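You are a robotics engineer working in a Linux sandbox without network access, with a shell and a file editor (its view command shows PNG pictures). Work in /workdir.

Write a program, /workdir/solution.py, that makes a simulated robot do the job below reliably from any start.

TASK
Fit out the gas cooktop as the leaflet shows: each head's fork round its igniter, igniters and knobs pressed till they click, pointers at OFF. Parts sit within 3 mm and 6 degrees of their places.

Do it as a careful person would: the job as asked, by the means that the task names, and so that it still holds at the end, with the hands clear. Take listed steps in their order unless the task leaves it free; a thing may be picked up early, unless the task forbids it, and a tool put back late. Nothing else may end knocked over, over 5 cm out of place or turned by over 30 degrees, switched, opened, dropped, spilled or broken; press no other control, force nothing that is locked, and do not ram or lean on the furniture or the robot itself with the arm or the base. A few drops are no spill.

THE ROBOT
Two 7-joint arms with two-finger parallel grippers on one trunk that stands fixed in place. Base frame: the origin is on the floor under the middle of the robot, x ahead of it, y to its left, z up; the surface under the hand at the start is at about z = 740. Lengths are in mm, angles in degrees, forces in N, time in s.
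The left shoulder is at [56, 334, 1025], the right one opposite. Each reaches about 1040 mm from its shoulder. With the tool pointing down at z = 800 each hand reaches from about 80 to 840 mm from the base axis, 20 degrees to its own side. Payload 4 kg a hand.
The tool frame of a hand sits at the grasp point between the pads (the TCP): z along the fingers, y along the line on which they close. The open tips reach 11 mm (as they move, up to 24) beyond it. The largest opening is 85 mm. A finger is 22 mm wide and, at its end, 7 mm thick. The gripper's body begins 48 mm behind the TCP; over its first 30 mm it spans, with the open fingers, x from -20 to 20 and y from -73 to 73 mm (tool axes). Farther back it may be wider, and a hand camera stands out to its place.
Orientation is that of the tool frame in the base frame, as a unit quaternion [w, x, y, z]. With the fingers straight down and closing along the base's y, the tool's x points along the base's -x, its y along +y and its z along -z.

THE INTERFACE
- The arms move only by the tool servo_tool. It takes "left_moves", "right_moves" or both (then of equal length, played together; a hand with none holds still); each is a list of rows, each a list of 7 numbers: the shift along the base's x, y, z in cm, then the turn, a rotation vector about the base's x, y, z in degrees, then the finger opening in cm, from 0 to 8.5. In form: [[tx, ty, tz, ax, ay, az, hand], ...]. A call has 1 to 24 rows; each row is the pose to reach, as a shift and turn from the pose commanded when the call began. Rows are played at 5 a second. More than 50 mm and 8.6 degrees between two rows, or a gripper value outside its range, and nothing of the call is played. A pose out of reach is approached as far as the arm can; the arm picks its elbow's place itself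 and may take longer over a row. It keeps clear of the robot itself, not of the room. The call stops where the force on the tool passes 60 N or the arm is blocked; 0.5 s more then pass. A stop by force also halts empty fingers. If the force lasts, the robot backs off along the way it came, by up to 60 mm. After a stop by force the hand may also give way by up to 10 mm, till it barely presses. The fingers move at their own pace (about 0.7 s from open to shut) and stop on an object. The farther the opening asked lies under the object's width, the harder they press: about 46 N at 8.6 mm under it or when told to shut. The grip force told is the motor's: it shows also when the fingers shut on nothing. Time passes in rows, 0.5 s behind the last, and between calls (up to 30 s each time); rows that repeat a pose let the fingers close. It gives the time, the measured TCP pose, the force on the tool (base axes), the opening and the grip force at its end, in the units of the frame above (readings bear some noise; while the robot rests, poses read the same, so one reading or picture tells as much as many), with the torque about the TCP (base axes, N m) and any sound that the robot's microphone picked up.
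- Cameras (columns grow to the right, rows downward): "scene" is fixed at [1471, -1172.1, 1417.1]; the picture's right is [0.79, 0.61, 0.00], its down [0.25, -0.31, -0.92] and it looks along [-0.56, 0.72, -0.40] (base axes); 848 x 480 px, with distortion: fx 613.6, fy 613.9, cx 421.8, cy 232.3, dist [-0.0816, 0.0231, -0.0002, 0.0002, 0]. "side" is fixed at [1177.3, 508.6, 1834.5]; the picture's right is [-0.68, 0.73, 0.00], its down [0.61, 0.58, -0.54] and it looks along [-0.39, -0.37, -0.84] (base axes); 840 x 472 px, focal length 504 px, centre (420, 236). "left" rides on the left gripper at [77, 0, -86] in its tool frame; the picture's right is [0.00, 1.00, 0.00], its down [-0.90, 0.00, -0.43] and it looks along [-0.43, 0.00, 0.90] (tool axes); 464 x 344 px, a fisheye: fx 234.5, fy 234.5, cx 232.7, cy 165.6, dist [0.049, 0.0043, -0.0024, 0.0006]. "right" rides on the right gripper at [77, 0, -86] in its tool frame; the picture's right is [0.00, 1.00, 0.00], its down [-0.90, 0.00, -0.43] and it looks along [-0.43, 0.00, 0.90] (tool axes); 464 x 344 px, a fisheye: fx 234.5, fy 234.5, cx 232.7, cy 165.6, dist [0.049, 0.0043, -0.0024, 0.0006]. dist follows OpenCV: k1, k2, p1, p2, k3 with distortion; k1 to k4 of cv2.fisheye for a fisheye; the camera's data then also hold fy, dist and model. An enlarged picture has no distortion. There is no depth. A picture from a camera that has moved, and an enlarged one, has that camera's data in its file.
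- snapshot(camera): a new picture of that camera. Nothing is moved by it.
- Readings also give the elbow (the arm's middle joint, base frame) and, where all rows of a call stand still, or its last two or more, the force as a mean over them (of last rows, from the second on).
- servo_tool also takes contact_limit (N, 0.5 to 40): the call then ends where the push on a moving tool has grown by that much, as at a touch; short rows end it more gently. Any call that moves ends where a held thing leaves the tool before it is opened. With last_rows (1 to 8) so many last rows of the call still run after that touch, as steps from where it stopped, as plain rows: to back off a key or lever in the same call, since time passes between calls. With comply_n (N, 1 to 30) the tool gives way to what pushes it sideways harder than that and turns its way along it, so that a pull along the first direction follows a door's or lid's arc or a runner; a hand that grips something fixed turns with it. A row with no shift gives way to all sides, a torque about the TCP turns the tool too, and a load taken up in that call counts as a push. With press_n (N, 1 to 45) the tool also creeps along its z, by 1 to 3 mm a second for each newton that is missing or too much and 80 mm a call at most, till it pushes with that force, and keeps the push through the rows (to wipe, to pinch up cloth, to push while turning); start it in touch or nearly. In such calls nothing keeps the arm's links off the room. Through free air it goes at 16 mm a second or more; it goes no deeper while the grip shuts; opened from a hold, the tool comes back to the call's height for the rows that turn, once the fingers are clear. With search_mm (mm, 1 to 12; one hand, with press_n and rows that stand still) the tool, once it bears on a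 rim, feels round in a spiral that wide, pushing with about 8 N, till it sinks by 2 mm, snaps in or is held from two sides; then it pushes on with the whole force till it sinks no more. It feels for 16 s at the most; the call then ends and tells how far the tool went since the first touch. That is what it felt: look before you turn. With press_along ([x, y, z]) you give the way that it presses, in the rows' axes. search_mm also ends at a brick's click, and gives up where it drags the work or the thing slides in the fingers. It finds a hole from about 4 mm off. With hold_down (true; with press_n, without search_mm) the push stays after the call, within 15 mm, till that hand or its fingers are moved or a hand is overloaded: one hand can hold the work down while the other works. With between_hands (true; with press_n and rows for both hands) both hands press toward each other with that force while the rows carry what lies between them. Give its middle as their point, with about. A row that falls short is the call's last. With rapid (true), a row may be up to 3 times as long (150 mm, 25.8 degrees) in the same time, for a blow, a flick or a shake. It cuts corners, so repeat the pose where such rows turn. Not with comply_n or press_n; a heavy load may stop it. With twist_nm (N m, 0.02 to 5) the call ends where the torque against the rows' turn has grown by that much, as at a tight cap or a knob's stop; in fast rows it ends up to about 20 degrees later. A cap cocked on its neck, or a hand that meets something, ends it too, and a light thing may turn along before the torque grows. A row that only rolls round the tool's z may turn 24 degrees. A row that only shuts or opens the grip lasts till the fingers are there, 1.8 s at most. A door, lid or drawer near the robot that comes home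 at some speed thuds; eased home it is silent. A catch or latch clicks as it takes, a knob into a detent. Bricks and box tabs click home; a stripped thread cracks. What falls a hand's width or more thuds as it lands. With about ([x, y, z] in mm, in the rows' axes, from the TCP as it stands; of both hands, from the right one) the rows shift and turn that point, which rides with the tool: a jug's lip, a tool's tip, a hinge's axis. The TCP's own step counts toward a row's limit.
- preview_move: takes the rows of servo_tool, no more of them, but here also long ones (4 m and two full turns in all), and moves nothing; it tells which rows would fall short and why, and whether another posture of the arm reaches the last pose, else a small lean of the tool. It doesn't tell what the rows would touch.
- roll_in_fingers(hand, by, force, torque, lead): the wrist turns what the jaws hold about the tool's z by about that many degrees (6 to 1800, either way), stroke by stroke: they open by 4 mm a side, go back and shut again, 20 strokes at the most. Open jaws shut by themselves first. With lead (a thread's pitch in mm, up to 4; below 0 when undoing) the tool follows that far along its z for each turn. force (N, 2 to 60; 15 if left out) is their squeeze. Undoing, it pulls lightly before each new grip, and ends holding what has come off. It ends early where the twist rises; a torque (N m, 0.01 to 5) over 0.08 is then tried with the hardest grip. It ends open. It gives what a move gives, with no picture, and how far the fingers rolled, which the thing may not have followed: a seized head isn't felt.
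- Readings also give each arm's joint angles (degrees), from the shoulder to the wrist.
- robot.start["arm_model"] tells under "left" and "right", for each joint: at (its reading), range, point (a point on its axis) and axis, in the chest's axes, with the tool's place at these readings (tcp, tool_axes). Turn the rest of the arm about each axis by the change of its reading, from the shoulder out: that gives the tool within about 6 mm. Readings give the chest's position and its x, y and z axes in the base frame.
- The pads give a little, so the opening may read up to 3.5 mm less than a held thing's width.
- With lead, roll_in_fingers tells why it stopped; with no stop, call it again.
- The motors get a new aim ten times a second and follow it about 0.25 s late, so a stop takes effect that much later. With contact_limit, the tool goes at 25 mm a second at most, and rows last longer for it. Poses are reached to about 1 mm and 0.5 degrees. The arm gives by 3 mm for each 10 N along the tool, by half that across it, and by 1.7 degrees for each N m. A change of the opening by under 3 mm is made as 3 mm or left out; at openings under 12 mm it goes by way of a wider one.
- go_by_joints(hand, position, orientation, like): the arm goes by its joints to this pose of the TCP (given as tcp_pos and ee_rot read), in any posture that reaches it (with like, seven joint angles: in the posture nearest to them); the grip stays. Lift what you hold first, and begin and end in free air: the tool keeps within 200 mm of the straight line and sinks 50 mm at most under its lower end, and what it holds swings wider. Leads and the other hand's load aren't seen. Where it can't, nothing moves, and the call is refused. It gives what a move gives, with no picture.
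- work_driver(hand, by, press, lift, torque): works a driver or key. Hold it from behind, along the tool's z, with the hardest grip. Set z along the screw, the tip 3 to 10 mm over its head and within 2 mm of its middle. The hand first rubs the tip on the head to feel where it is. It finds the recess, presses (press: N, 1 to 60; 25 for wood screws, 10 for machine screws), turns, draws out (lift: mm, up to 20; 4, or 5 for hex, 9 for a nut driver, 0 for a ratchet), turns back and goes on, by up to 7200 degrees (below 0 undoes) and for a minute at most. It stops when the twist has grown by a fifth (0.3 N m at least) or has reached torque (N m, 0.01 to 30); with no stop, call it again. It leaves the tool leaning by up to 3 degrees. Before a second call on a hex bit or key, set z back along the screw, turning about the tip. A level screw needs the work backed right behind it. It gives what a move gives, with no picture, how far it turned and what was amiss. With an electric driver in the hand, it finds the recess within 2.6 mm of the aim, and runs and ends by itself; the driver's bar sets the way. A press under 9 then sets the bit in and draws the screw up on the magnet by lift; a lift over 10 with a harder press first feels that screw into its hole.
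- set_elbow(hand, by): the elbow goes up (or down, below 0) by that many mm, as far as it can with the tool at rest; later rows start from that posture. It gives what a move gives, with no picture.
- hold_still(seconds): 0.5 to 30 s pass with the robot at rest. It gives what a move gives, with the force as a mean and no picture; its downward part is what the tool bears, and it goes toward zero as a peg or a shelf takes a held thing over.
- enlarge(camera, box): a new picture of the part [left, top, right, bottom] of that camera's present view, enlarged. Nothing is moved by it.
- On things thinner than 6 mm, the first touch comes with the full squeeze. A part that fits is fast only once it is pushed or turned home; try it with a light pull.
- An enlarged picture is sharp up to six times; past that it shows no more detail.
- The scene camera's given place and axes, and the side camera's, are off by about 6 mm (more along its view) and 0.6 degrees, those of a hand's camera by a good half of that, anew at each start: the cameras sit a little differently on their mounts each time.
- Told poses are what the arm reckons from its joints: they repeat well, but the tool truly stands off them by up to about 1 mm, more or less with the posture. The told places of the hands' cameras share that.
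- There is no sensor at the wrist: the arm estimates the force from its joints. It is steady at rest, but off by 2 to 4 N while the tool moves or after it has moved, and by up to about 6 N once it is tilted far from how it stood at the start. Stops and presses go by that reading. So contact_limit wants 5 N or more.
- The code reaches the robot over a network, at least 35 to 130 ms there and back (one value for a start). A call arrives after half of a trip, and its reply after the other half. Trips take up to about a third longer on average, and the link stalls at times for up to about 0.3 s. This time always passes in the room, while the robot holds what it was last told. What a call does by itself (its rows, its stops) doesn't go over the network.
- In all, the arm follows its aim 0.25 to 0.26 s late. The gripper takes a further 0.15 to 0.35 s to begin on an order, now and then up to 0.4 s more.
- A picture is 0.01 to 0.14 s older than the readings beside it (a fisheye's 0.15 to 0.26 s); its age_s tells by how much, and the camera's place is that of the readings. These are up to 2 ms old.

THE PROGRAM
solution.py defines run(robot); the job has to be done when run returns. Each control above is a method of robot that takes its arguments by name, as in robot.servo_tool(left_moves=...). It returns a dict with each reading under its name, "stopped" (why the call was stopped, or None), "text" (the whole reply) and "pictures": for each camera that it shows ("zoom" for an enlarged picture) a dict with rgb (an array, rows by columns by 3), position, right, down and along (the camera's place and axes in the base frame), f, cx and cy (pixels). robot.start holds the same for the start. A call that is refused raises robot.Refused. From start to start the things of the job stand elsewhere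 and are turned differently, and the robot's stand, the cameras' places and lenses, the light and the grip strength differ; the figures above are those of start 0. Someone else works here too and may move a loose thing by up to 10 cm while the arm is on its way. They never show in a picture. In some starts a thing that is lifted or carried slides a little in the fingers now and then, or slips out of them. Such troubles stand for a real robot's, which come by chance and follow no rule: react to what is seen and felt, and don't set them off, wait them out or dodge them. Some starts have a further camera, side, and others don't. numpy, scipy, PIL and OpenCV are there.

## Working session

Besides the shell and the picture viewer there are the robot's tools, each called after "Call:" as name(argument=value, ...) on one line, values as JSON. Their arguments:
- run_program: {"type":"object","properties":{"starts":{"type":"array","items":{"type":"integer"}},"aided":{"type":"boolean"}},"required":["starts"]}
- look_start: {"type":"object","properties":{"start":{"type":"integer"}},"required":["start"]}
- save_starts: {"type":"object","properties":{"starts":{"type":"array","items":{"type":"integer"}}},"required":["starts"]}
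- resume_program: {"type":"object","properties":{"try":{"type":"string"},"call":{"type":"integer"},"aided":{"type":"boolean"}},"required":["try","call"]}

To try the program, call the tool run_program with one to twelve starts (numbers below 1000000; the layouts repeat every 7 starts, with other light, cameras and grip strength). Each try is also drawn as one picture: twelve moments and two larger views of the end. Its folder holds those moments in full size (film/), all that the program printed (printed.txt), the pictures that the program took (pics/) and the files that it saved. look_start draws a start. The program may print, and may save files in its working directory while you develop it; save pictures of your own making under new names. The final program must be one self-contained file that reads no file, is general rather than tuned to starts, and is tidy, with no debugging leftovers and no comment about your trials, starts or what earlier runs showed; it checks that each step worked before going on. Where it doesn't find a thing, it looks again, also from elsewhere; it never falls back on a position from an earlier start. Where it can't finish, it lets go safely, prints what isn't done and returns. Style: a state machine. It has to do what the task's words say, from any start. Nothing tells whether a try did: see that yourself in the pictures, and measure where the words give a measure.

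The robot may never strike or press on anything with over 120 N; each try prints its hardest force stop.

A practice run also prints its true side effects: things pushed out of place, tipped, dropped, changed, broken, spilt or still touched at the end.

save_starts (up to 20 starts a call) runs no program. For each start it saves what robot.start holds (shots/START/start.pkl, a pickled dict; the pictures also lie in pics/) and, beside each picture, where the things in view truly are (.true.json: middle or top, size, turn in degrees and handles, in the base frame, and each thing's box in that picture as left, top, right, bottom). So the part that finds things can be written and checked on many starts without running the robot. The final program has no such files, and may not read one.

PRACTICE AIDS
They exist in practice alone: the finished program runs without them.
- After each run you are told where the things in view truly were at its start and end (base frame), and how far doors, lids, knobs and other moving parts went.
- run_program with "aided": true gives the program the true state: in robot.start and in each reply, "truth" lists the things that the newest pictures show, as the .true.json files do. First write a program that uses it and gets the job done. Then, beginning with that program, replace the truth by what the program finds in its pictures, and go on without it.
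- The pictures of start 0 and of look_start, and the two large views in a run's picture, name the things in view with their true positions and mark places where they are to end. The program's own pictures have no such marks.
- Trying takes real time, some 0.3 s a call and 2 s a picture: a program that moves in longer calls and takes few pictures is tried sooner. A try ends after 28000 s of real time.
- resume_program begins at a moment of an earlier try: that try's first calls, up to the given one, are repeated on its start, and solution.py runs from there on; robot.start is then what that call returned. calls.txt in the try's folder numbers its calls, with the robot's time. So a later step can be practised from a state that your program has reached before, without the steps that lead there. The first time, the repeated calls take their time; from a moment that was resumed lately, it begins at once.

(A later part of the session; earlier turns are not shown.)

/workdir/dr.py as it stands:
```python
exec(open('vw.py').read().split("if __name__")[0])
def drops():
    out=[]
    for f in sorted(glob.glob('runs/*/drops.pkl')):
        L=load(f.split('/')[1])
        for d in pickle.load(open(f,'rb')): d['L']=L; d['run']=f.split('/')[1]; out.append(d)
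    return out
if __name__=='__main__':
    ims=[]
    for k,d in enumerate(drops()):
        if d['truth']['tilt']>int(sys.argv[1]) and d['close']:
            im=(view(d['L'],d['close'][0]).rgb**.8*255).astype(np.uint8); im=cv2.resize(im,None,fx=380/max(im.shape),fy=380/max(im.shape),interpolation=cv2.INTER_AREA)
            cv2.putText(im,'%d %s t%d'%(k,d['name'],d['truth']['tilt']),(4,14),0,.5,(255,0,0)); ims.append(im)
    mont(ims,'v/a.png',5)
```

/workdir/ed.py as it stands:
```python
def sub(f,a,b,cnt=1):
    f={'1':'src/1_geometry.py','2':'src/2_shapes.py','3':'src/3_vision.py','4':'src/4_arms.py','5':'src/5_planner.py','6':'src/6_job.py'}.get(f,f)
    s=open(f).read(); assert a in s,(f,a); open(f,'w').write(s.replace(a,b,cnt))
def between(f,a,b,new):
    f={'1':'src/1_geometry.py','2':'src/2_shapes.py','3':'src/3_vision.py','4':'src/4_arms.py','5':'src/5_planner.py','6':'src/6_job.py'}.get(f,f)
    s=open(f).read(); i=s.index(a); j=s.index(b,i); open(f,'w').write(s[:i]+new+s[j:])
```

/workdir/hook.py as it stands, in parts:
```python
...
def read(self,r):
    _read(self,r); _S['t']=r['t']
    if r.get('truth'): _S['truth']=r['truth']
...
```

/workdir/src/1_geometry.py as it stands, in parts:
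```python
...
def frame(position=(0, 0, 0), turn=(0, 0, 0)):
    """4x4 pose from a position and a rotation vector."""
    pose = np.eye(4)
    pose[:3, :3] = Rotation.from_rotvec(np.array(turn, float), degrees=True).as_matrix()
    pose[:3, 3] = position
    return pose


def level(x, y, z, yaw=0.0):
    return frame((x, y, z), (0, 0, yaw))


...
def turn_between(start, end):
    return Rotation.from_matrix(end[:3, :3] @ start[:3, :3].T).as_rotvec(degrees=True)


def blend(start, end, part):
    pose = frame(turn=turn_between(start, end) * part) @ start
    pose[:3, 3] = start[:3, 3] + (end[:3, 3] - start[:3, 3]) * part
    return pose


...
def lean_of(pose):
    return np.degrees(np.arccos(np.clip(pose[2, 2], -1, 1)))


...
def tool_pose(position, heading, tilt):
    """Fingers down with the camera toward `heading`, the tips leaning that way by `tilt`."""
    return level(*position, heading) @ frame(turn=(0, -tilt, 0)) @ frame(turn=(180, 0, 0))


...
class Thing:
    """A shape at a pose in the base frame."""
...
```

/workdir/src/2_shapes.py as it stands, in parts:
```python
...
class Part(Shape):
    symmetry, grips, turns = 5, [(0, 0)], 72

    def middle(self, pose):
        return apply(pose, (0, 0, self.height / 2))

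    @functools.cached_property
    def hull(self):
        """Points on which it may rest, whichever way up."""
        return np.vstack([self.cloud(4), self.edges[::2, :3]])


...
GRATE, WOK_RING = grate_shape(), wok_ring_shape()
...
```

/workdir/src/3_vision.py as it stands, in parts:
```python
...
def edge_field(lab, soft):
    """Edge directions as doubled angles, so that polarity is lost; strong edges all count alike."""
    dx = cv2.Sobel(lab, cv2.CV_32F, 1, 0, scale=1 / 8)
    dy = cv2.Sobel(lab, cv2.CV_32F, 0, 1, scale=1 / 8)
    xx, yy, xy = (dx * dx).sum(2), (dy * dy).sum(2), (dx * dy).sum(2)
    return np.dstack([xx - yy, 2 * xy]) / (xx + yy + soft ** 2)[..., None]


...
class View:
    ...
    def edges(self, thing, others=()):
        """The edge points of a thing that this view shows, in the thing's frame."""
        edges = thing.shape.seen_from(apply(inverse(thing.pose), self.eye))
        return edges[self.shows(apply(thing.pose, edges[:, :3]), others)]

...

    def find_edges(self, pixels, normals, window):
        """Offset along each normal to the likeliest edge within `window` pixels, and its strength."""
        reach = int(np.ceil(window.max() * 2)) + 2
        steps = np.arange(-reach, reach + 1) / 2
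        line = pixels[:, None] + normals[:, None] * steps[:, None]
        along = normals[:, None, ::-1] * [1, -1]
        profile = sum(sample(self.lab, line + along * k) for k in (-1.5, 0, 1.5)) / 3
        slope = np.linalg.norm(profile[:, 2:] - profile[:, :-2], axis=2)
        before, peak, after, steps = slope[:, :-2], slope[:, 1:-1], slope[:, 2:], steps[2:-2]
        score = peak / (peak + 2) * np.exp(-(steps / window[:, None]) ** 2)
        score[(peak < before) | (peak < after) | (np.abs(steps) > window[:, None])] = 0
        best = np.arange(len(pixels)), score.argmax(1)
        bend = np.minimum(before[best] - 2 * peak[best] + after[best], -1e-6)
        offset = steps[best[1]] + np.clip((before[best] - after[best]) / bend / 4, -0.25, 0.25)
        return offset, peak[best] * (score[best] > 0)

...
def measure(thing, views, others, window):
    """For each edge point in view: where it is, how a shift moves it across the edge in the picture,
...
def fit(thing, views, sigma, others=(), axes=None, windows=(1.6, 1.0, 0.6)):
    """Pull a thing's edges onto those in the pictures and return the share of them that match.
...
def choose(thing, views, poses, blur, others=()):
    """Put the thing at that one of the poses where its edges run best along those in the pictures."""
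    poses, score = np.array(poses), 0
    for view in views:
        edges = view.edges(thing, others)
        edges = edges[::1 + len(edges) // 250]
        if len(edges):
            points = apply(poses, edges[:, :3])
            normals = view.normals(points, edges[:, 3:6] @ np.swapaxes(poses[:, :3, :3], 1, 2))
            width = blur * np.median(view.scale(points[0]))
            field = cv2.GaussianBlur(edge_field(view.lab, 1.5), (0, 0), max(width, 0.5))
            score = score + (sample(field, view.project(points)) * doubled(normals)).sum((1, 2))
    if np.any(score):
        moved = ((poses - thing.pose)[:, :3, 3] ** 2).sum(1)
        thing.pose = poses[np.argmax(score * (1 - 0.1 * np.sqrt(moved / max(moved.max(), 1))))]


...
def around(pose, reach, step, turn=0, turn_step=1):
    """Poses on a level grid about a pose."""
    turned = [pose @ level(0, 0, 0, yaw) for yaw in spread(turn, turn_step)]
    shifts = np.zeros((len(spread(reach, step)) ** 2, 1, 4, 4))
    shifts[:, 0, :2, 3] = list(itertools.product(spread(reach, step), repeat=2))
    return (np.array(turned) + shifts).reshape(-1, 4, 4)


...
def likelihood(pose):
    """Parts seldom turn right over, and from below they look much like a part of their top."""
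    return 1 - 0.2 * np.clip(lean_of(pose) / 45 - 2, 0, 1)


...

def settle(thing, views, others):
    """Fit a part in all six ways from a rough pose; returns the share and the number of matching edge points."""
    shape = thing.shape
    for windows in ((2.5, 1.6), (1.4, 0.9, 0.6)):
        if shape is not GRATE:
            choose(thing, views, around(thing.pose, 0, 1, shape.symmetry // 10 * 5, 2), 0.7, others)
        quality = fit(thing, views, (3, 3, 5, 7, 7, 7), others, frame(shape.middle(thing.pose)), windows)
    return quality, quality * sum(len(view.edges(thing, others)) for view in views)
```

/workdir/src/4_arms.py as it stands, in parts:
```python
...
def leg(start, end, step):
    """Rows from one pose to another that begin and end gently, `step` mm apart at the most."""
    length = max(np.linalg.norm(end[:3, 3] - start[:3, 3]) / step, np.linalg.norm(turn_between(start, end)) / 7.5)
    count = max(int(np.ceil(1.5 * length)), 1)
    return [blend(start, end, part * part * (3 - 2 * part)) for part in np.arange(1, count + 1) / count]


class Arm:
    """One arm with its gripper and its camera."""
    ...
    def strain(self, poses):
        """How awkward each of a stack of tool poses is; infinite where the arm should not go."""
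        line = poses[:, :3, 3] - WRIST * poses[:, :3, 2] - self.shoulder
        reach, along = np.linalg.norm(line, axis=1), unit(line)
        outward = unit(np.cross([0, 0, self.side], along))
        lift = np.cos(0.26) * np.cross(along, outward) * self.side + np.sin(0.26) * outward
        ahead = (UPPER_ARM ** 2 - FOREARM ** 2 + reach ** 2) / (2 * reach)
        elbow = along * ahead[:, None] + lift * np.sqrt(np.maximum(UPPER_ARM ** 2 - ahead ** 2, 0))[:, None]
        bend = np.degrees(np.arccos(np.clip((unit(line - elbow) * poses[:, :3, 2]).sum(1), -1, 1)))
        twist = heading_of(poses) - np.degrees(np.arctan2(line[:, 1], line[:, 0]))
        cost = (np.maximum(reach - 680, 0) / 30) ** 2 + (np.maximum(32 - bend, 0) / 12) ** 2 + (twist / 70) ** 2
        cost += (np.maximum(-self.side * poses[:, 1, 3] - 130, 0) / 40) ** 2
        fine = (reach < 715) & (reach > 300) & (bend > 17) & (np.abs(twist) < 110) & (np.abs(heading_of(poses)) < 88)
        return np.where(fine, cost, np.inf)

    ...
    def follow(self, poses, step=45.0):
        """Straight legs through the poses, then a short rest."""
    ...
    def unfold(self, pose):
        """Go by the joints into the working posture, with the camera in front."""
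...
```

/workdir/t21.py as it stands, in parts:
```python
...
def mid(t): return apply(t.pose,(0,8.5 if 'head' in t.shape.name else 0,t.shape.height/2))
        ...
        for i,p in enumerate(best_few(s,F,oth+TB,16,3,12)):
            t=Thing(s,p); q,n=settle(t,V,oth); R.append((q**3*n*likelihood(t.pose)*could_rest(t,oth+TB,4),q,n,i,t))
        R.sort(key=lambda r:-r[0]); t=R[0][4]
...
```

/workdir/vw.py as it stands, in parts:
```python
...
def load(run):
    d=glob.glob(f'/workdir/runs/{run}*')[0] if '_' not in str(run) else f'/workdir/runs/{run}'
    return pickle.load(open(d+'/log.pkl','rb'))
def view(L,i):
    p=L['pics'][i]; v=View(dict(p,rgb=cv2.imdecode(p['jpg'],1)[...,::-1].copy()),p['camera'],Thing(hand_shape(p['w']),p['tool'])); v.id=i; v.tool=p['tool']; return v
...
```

View /workdir/v/a.png

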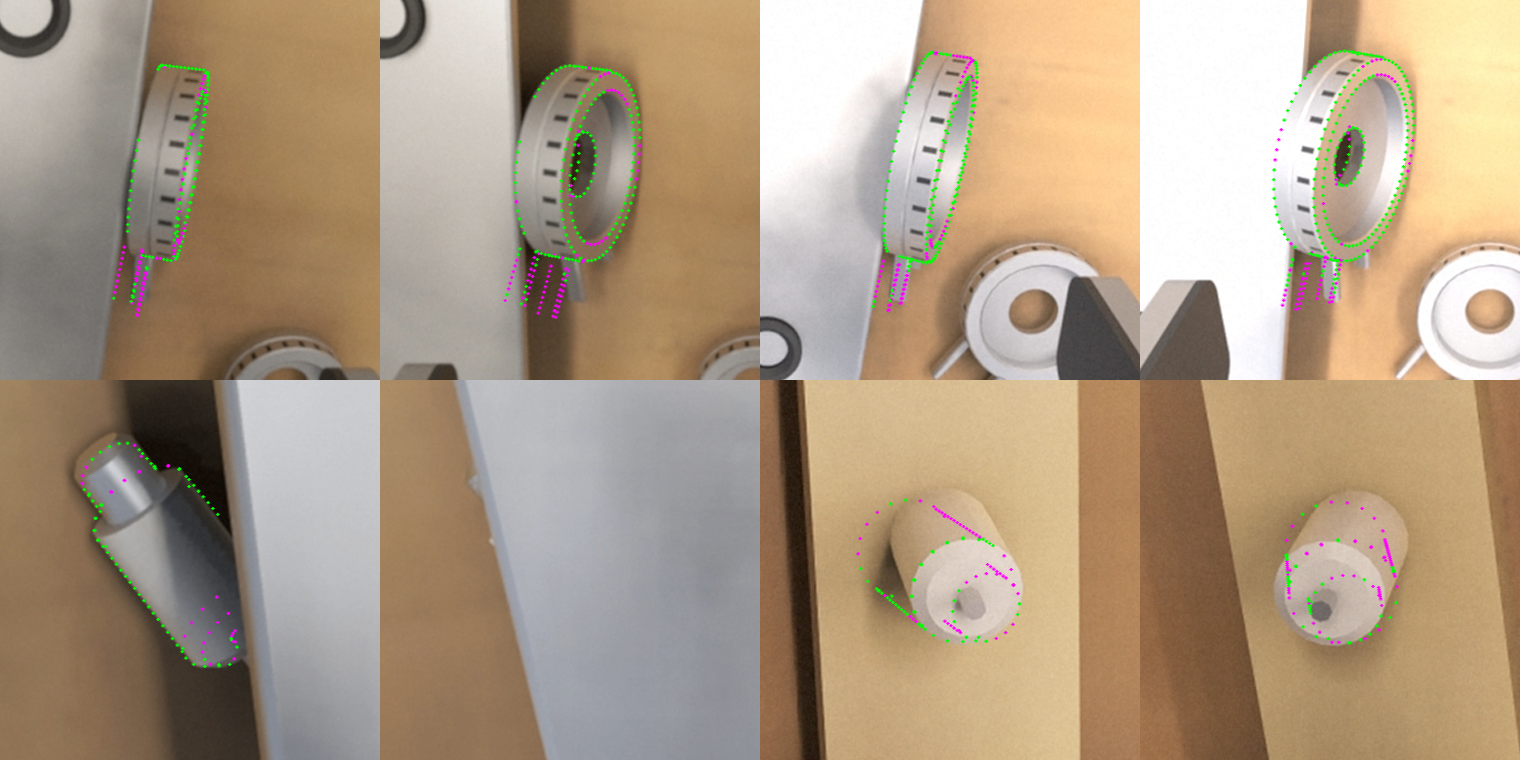

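```bash
cd /workdir && python3 - <<'E'
from ed import *
s=open('src/3_vision.py').read(); s=s[:s.index('def settle(')]+'''def agreement(thing, views, others):
    """How well and how plentifully the pictures bear out a thing's edges."""
    offset, strength, pixel = measure(thing, views, others, 0.8)[:, 6:].T
    matches = np.count_nonzero((strength > 0.8) & (np.abs(offset) < np.hypot(0.3, 0.8 * pixel)))
    return matches ** 4 / max(len(offset), 1) ** 3 * likelihood(thing.pose)


def settle(thing, views, others):
    """Fit a part in all six ways from a rough pose with any spin; returns the share of edges that match."""
    def refit(*windows):
        return fit(thing, views, (3, 3, 5, 7, 7, 7), others, frame(thing.shape.middle(thing.pose)), windows)

    refit(2.5, 1.6, 1.0)
    if thing.shape.symmetry > 5 and thing.shape is not GRATE:
        spun = [Thing(thing.shape, thing.pose @ level(0, 0, 0, spin)) for spin in range(0, thing.shape.symmetry, 30)]
        for trial in spun:
            choose(trial, views, around(trial.pose, 0, 1, 16, 2), 0.5, others)
        thing.pose = max(spun, key=lambda trial: agreement(trial, views, others)).pose
    return refit(1.4, 0.9, 0.6)
'''
open('src/3_vision.py','w').write(s)
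sub('3',"""    def find_edges(self, pixels""","""    @functools.cache
    def field(self, blur):
        return cv2.GaussianBlur(edge_field(self.lab, 1.5), (0, 0), blur)

    def find_edges(self, pixels""")
sub('3',"""            field = cv2.GaussianBlur(edge_field(view.lab, 1.5), (0, 0), max(width, 0.5))
""","""            field = view.field(round(max(width, 0.5), 1))
""")
sub('3',"    @functools.cache\n","    @functools.lru_cache(8)\n")
sub('t21.py',"q,n=settle(t,V,oth); R.append((q**3*n*likelihood(t.pose)*","q=settle(t,V,oth); n=agreement(t,V,oth); R.append((n*")
sub('t21.py',"        R.sort(","        if k==7: print([(round(r[1],2),int(r[2]),int(r[0]),int(lean_of(r[4].pose)),mid(r[4]).round()) for r in R[:5]],[ (a,pv(b)) for a,b in d['things'] if a=='rack'])\n        R.sort(")
E
(python3 t21.py c 1 5 23 24 25 > v/o1.txt &  python3 t21.py c 22 35 7 48 > v/o2.txt; wait); cat v/o1.txt v/o2.txt
```

```text
1 medium head 11 6s q0.83 n177 #10 lean 10 [ 0.4 -0.1 -0. ] | alt q0.70 n73 lean 165
5 large head 11 7s q1.00 n398 #0 lean 12 [-1.4 -0.9  0.8] | alt q0.88 n229 lean 12
23 small head 10 6s q0.84 n143 #0 lean 11 [-0.9  0.7  1.4] | alt q0.71 n77 lean 166
24 knob 90 5s q0.85 n168 #1 lean 90 [-1.1 -0.1 -1.6] | alt q0.51 n21 lean 96
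25 knob 0 4s q0.95 n159 #5 lean 1 [-0.6 -0.2 -1.7] | alt q0.60 n30 lean 14
22 medium head 73 7s q0.50 n21 #12 lean 81 [10.2  8.7 12.9] | alt q0.51 n21 lean 107
35 large head 69 8s q0.52 n26 #9 lean 111 [0.1 0.  4.2] | alt q0.51 n26 lean 80
[(np.float64(0.9), 87, 0, 0, array([739., 276., 764.])), (np.float64(0.74), 53, 0, 179, array([739., 276., 765.])), (np.float64(0.51), 7, 0, 22, array([736., 278., 765.])), (np.float64(0.9), 89, 0, 0, array([739., 276., 764.])), (np.float64(0.53), 11, 0, 19, array([736., 278., 765.]))] [('rack', array([ 717.08, -461.82,  738.79,   78.53,    0.  ]))]
7 igniter 0 2s q0.46 n7 #14 lean 29 [-4.7  6.3 -4.1] | alt q0.43 n6 lean 167
48 medium head 16 7s q0.88 n213 #4 lean 15 [-0.3  0.3  1. ] | alt q0.79 n125 lean 15
```

```bash
cd /workdir && grep -h "fit[0-9]* rack" runs/01[23]*/log.txt | cut -c1-90 | awk '{print $4,$5,$6,$7,$8,$9}' | head -24; sed -i 's/if k==7: print(\(.*\) for r in R\[:5\]\].*/if len(sys.argv)<5: print([(round(float(r[1]),2),int(r[2]),int(r[0]),int(lean_of(r[4].pose)),(mid(r[4])-c).round()) for r in sorted(R,key=lambda r:-r[2])[:4]])/' t21.py; python3 t21.py c 22 35
```

```text
q0.37 [ 192.1 -391.9 739.7 90.
q0.71 [741.7 273.8 736.9 -0.1 0.
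q0.97 [739.5 273. 737. -0.1 0.
q0.36 [ 197.1 -390. 739.6 89.9
q0.73 [740.2 274. 735.7 -0.1 0.
q0.85 [737.9 272.6 735.5 -0.1 0.
q0.37 [ 194.9 -389.6 740.1 89.9
q0.74 [740.9 273.6 736.6 -0. 0.
q0.92 [738.4 272.2 736.5 -0.1 0.
q0.87 [740.9 271.8 736.5 -0. 0.
q1.00 [738.3 272.3 736. -0. 0.
q0.71 [740. 274.3 736.2 0. 0.
q0.95 [737.6 273.8 736.2 -0.2 0.
q0.99 [739.2 270.1 736.6 -0.2 0.
q0.76 [741.6 273.2 737.2 -0. 0.
q0.85 [739.4 271.6 736.8 -0.1 0.
q0.71 [739.5 271.3 737.2 -0.1 0.
q0.62 [ 543. -585.8 740.3 10.3
q0.37 [ 192.8 -392.8 739.5 90.
q0.71 [742. 273.2 736.9 -0. 0.
q0.95 [739.9 273.7 736.8 -0.1 0.
q0.60 [ 723.1 -463.4 739.2 79.5
q0.62 [ 717.1 -461.8 738.8 78.5
q0.36 [ 194. -392.5 739.2 89.7
[(0.8, 153, 0, 73, array([ 2.,  1., -3.])), (0.8, 147, 0, 73, array([ 5.,  1., -5.])), (0.5, 21, 21, 80, array([10.,  9., 13.])), (0.51, 21, 21, 106, array([ 5.,  6., 12.]))]
22 medium head 73 7s q0.50 n21 #12 lean 81 [10.2  8.7 12.9] | alt q0.51 n21 lean 107
[(0.82, 191, 0, 69, array([ 3., -3., -4.])), (0.81, 180, 0, 69, array([ 8., -3., -5.])), (0.52, 26, 26, 111, array([0., 0., 4.])), (0.51, 26, 26, 79, array([ 9.,  6., 11.]))]
35 large head 69 7s q0.52 n26 #9 lean 111 [0.1 0.  4.2] | alt q0.51 n26 lean 80
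```

```bash
cd /workdir && python3 - <<'E'
import pickle,glob,numpy as np
S=pickle.load(open(sorted(glob.glob('shots/*/start.pkl'))[0],'rb'))
for side in ('left','right'):
    m=S['arm_model'][side]
    for k,v in m.items():
        if isinstance(v,list) and isinstance(v[0],dict):
            for j in v: print(side[0],j)
        else: print(k,v)
E
cat ex.sh exp/head.py; ls exp; grep -l preview_move exp/* old/* -r | head; grep -h -i "preview" runs/*/printed.txt | head -5 | cut -c1-400
```

```text
at [-46.16, 30.21, -81.86, 85.38, 29.91, 89.81, 145.44]
range [[-175.0, 175.0], [-126.0, 126.0], [-175.0, 175.0], [2.0, 145.0], [-175.0, 175.0], [-117.0, 117.0], [-175.0, 175.0]]
point [[60.0, 330.0, -128.4], [56.1, 333.7, 0.0], [124.9, 414.5, 181.8], [195.1, 486.3, 366.8], [363.7, 363.7, 369.6], [450.9, 303.6, 369.5], [451.1, 303.4, 202.0]]
axis [[0.0, 0.0, -1.0], [-0.7213, 0.6927, 0.0], [0.3486, 0.363, 0.8642], [0.4904, 0.7151, -0.4982], [0.8242, -0.5662, -0.0015], [0.5662, 0.8242, 0.0006], [0.0018, -0.0005, -1.0]]
slides [False, False, False, False, False, False, False]
tcp [451.4, 303.3, 60.0]
tool_axes [[-1.0, -0.0012, -0.0018], [-0.0012, 1.0, -0.0005], [0.0018, -0.0005, -1.0]]
at [-7.62, 18.21, -44.9, 82.57, 12.82, 84.42, 142.91]
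range [[-175.0, 175.0], [-126.0, 126.0], [-175.0, 175.0], [2.0, 145.0], [-175.0, 175.0], [-117.0, 117.0], [-175.0, 175.0]]
point [[60.0, -330.0, -128.4], [59.3, -335.3, 0.0], [123.6, -350.4, 199.8], [185.1, -354.0, 401.1], [347.0, -224.0, 382.4], [431.1, -160.3, 372.1], [431.1, -160.1, 204.7]]
axis [[0.0, 0.0, 1.0], [0.1326, 0.9912, 0.0], [-0.3097, 0.0414, -0.9499], [-0.5707, 0.791, 0.2206], [-0.7942, -0.5999, 0.0966], [-0.6027, 0.7979, -0.0003], [-0.0007, -0.0001, 1.0]]
slides [False, False, False, False, False, False, False]
tcp [431.2, -160.1, 62.6]
tool_axes [[-1.0, 0.0003, -0.0007], [0.0003, 1.0, 0.0001], [0.0007, 0.0001, -1.0]]
#!/bin/bash
cd /workdir; cat src/[1-5]*.py exp/head.py exp/$1.py > solution.py; python3 -m py_compile solution.py
import time
np.set_printoptions(precision=2,suppress=True,linewidth=250)
def mkarm(robot,name):
    a=Arm.__new__(Arm); a.robot,a.name,a.side=robot,name,1 if name=='left' else -1; a.mount=MOUNT; a.read(robot.start); a.opening=0 if a.squeeze>5 else a.width
    a.lens=dict(f=234.5,cx=232.7,cy=165.6,rgb=np.zeros((344,464,3)))
    return a
def sv(a,poses,tag='',**o):
    t0=time.time(); rows=[np.r_[(p-a.pose)[:3,3]/10,turn_between(a.pose,p),a.opening/10].tolist() for p in poses]
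    try: r=a.robot.servo_tool(**{a.name+'_moves':rows},**o)
    except a.robot.Refused as e: print('refused',e); return
    a.read(r)
    print('%.1f'%r['t'],tag,o or '',a.pose[:3,3].round(1),'h%.1f t%.1f'%(heading_of(a.pose),180-lean_of(a.pose)),'F',a.force,'M',r[a.name+'_moment'],'w',a.width,a.squeeze,r.get('heard') or '',(a.stopped or '')[:90],'real %.1f'%(time.time()-t0))
    return r
drop.py
e1.py
e2.py
head.py
hunt_v.py
```

```bash
cd /workdir && cat > exp/e3.py <<'E'
def run(robot):
    a=Arm(robot,'left'); home=tool_pose((540,430,1060),0,10); a.unfold(home); first=True
    for pos in ((700,250,990),(620,60,990)):
        for h in (0,-45,45,-90,90,-115,115):
            for t in (-35,70):
                n=tool_pose(pos,h,10); p=tool_pose(pos,h,t); a.follow([tool_pose(pos,0,10),n])
                rows=[np.r_[(q-a.pose)[:3,3]/10,turn_between(a.pose,q),8.5].tolist() for q in leg(n,p,45)]
                r=robot.preview_move(left_moves=rows)
                if first: print(r.keys(),r['text']); first=False
                path=np.array([blend(n,p,k) for k in np.linspace(0,1,8)]); t0=robot.hold_still(seconds=.5)['t']
                ok=a.follow([p]); q=robot.hold_still(seconds=.5)
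                print(pos[:2],h,t,'strain %.1f'%a.strain(path).max(),'err %.1f %.1f'%(np.linalg.norm((a.pose-p)[:3,3]),np.linalg.norm(turn_between(a.pose,p))),'%.1fs'%(q['t']-t0),np.round(q['left_joint angles']).astype(int),np.round(a.force),(a.stopped or '')[:40],'|',r['text'][:70].replace('\n',' '))
                a.follow([n])
E
sed -i 's/(np.abs(twist) < 110) & (np.abs(heading_of(poses)) < 88)/(np.abs(twist) < 130) \& (np.abs(heading_of(poses)) < 118)/' src/4_arms.py; ./ex.sh e3
```

```text
(no output)
```

Call:
run_program(starts=[0])

```text
start 0: the program ran to its end; ended at 437 s after 195 calls; force stops 0; side effects: none; picture: runs/014_start0/film.png
truly, at the start (base frame, mm): gas cooktop middle [657.0, -15.0, 772.0], turned 88.0 degrees; large burner head middle [782.0, -295.0, 746.0], turned 94.0 degrees; large burner cap middle [490.0, -304.0, 746.0], turned 82.0 degrees; pan grate middle [820.0, -466.0, 766.0], turned 65.0 degrees; medium burner head middle [683.0, -296.0, 746.0], turned 101.0 degrees; medium burner cap middle [635.0, 284.0, 746.0], turned 75.0 degrees; pan grate middle [552.0, -503.0, 766.0], turned 100.0 degrees; small burner head middle [577.0, -328.0, 746.0], turned 95.0 degrees; small burner cap middle [484.0, 268.0, 746.0], turned 57.0 degrees; pan grate middle [510.0, 477.0, 766.0], turned 102.0 degrees; flame ring middle [725.0, 337.0, 747.0], turned 86.0 degrees; wok ring middle [696.0, 563.0, 752.0], turned 89.0 degrees; igniter middle [785.0, 275.0, 763.0], turned 90.0 degrees; burner knob middle [868.0, 309.0, 752.0], turned 93.0 degrees; igniter middle [740.0, 275.0, 763.0], turned 90.0 degrees; burner knob middle [903.0, 394.0, 752.0], turned 86.0 degrees
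truly, at the end (base frame, mm): gas cooktop middle [657.0, -15.0, 772.0], turned 88.0 degrees; large burner head middle [782.0, -295.0, 746.0], turned 94.0 degrees; large burner cap middle [490.0, -304.0, 746.0], turned 82.0 degrees; pan grate middle [820.0, -466.0, 766.0], turned 65.0 degrees; medium burner head middle [683.0, -296.0, 746.0], turned 101.0 degrees; medium burner cap middle [635.0, 284.0, 746.0], turned 75.0 degrees; pan grate middle [552.0, -503.0, 766.0], turned 100.0 degrees; small burner head middle [577.0, -328.0, 746.0], turned 95.0 degrees; small burner cap middle [484.0, 268.0, 746.0], turned 57.0 degrees; pan grate middle [510.0, 477.0, 766.0], turned 102.0 degrees; flame ring middle [725.0, 337.0, 747.0], turned 86.0 degrees; wok ring middle [696.0, 563.0, 752.0], turned 89.0 degrees; igniter middle [785.0, 275.0, 763.0], turned 90.0 degrees; burner knob middle [868.0, 309.0, 752.0], turned 93.0 degrees; igniter middle [740.0, 275.0, 763.0], turned 90.0 degrees; burner knob middle [903.0, 394.0, 752.0], turned 86.0 degrees

(700, 250) -115 -35 strain inf err 0.6 0.1 3.9s [ 12  50 -28  55  56  87  76] [ 2.  0. -2.]  | every row is in reach
(700, 250) -115 70 strain inf err 0.8 46.9 2.6s [ -3  70 -46   2  23 117 108] [-1.  2. -2.]  | left hand would fall short: row 5, 6, 7, 8, 9, 10, 11, 12, 13 (row 5: 
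(700, 250) 115 -35 strain inf err 0.3 0.3 4.0s [ -18   42  -19   68  -23   61 -101] [ 1. -0. -2.]  | every row is in reach
(700, 250) 115 70 strain inf err 1.6 55.5 2.5s [  12   68  -16    2   30  118 -123] [3. 0. 1.]  | left hand would fall short: row 3, 4, 5, 6, 7, 8, 9, 10, 11, 12, 13 (r
(620, 60) 0 -35 strain inf err 0.8 22.7 3.1s [ 21  66 -41  10  32 117 -30] [ 0.  1. -2.]  | left hand would fall short: row 5, 6, 7, 8, 9 (row 5: joint 6 at its e
(620, 60) 0 70 strain 0.4 err 0.6 0.3 5.2s [  35   35  -14  118  122   58 -150] [-0. -0.  1.]  | every row is in reach
(620, 60) -45 -35 strain inf err 0.7 23.6 2.9s [ 24  66 -42  11  42 117  14] [ 2.  2. -1.]  | left hand would fall short: row 5, 6, 7, 8, 9 (row 5: joint 6 at its e
(620, 60) -45 70 strain inf err 0.6 0.6 5.0s [-16  39 -37 121  33 -37   6] [-2.  0. -1.]  | every row is in reach
(620, 60) 45 -35 strain inf err 0.9 0.3 4.7s [ 10  70 -38   8   2 118 -72] [ 1. -0. -2.]  | every row is in reach
(620, 60) 45 70 strain 2.0 err 0.1 29.7 3.0s [  38   44  -13   65   50   79 -106] [ 0.  0. -0.]  | left hand would fall short: row 7, 8, 9, 10, 11, 12, 13 (row 7: the ar
(620, 60) -90 -35 strain inf err 1.1 9.2 3.9s [ 35  66  -4  10  27 118  62] [ 1.  1. -4.]  | left hand would fall short: row 7, 8, 9 (row 7: joint 6 at its end (1 
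(620, 60) -90 70 strain 1.7 err 0.9 0.4 4.5s [-28  63 -55  79 -29  52 106] [-2. -0. -2.]  | every row is in reach
(620, 60) 90 -35 strain 3.6 err 0.5 0.4 4.0s [ 12  40   6  69 -41  71 -84] [ 1.  1. -2.]  | every row is in reach
(620, 60) 90 70 strain inf err 3.2 41.7 2.8s [  40   66   30   12   -1  117 -114] [ 1. -0. -0.]  | left hand would fall short: row 6, 7, 8, 9, 10, 11, 12, 13 (row 6: joi
(620, 60) -115 -35 strain 1.8 err 0.6 0.3 4.0s [39 54 -8 42 39 96 71] [-0. -0. -1.]  | every row is in reach
(620, 60) -115 70 strain 2.7 err 0.7 0.4 4.8s [-12  73 -49  41 -22  93 103] [ 0. -0. -2.]  | every row is in reach
(620, 60) 115 -35 strain inf err 0.4 0.3 4.2s [  18   31    9   86  -44   49 -101] [ 0.  1. -0.]  | every row is in reach
(620, 60) 115 70 strain inf err 0.5 55.1 2.7s [  31   65   12    8   -2  119 -140] [ 0.  0. -2.]  | left hand would fall short: row 3, 4, 5, 6, 7, 8, 9, 10, 11, 12, 13 (r
```

```bash
cd /workdir && head -14 runs/014_start0/printed.txt | cut -c1-210; python3 - <<'E'
import sys
E
```

```text
dict_keys(['stopped', 'text', 'left hand would fall short', 'pictures']) left hand would fall short: row 5, 6, 7, 8, 9 (row 5: joint 4, 6 at its end (1 is at the shoulder); short by 2.0 mm and 9.0 degrees; no c
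(700, 250) 0 -35 strain inf err 2.0 27.5 3.4s [  6  68 -13   3  12 117  -7] [ 0.  2. -0.]  | left hand would fall short: row 5, 6, 7, 8, 9 (row 5: joint 4, 6 at it
(700, 250) 0 70 strain 0.6 err 0.8 0.3 5.2s [ 49  42  53 124  10 -43 -39] [-1.  1.  1.]  | every row is in reach
(700, 250) -45 -35 strain inf err 0.7 25.9 3.1s [  9  68 -18   2  24 117  38] [ 1. -0.  0.]  | left hand would fall short: row 5, 6, 7, 8, 9 (row 5: joint 4, 6 at it
(700, 250) -45 70 strain 0.7 err 12.8 5.1 4.8s [-52  61 -70 101   0   6  65] [-1.  1. -1.] stopped in row 13 (left hand): the arm w | every row is in reach
(700, 250) 45 -35 strain inf err 1.6 22.8 2.9s [  2  68 -11   2   1 118 -52] [ 0.  1. -2.]  | left hand would fall short: row 5, 6, 7, 8, 9 (row 5: joint 4, 6 at it
(700, 250) 45 70 strain 1.3 err 0.7 0.4 4.8s [  47   47   23   91   73   54 -130] [-1.  0. -0.]  | every row is in reach
(700, 250) -90 -35 strain inf err 0.3 0.3 4.0s [ 19  65 -20  20  52 110  72] [-0. -0. -1.]  | every row is in reach
(700, 250) -90 70 strain 2.4 err 0.6 0.2 4.6s [-36  78 -69  45  -4  82  93] [-0.  0. -2.]  | every row is in reach
(700, 250) 90 -35 strain 3.1 err 0.4 0.5 4.0s [-15  55 -21  43 -17  86 -86] [ 0.  2. -0.]  | every row is in reach
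(700, 250) 90 70 strain inf err 0.8 15.7 3.4s [ 28  76  21   5  34 116 -98] [ 0. -0. -1.]  | left hand would fall short: row 10, 11, 12, 13 (row 10: joint 4, 6 at 
(700, 250) -115 -35 strain inf err 0.6 0.1 3.9s [ 12  50 -28  55  56  87  76] [ 2.  0. -2.]  | every row is in reach
(700, 250) -115 70 strain inf err 0.8 46.9 2.6s [ -3  70 -46   2  23 117 108] [-1.  2. -2.]  | left hand would fall short: row 5, 6, 7, 8, 9, 10, 11, 12, 13 (row 5: 
(700, 250) 115 -35 strain inf err 0.3 0.3 4.0s [ -18   42  -19   68  -23   61 -101] [ 1. -0. -2.]  | every row is in reach
```

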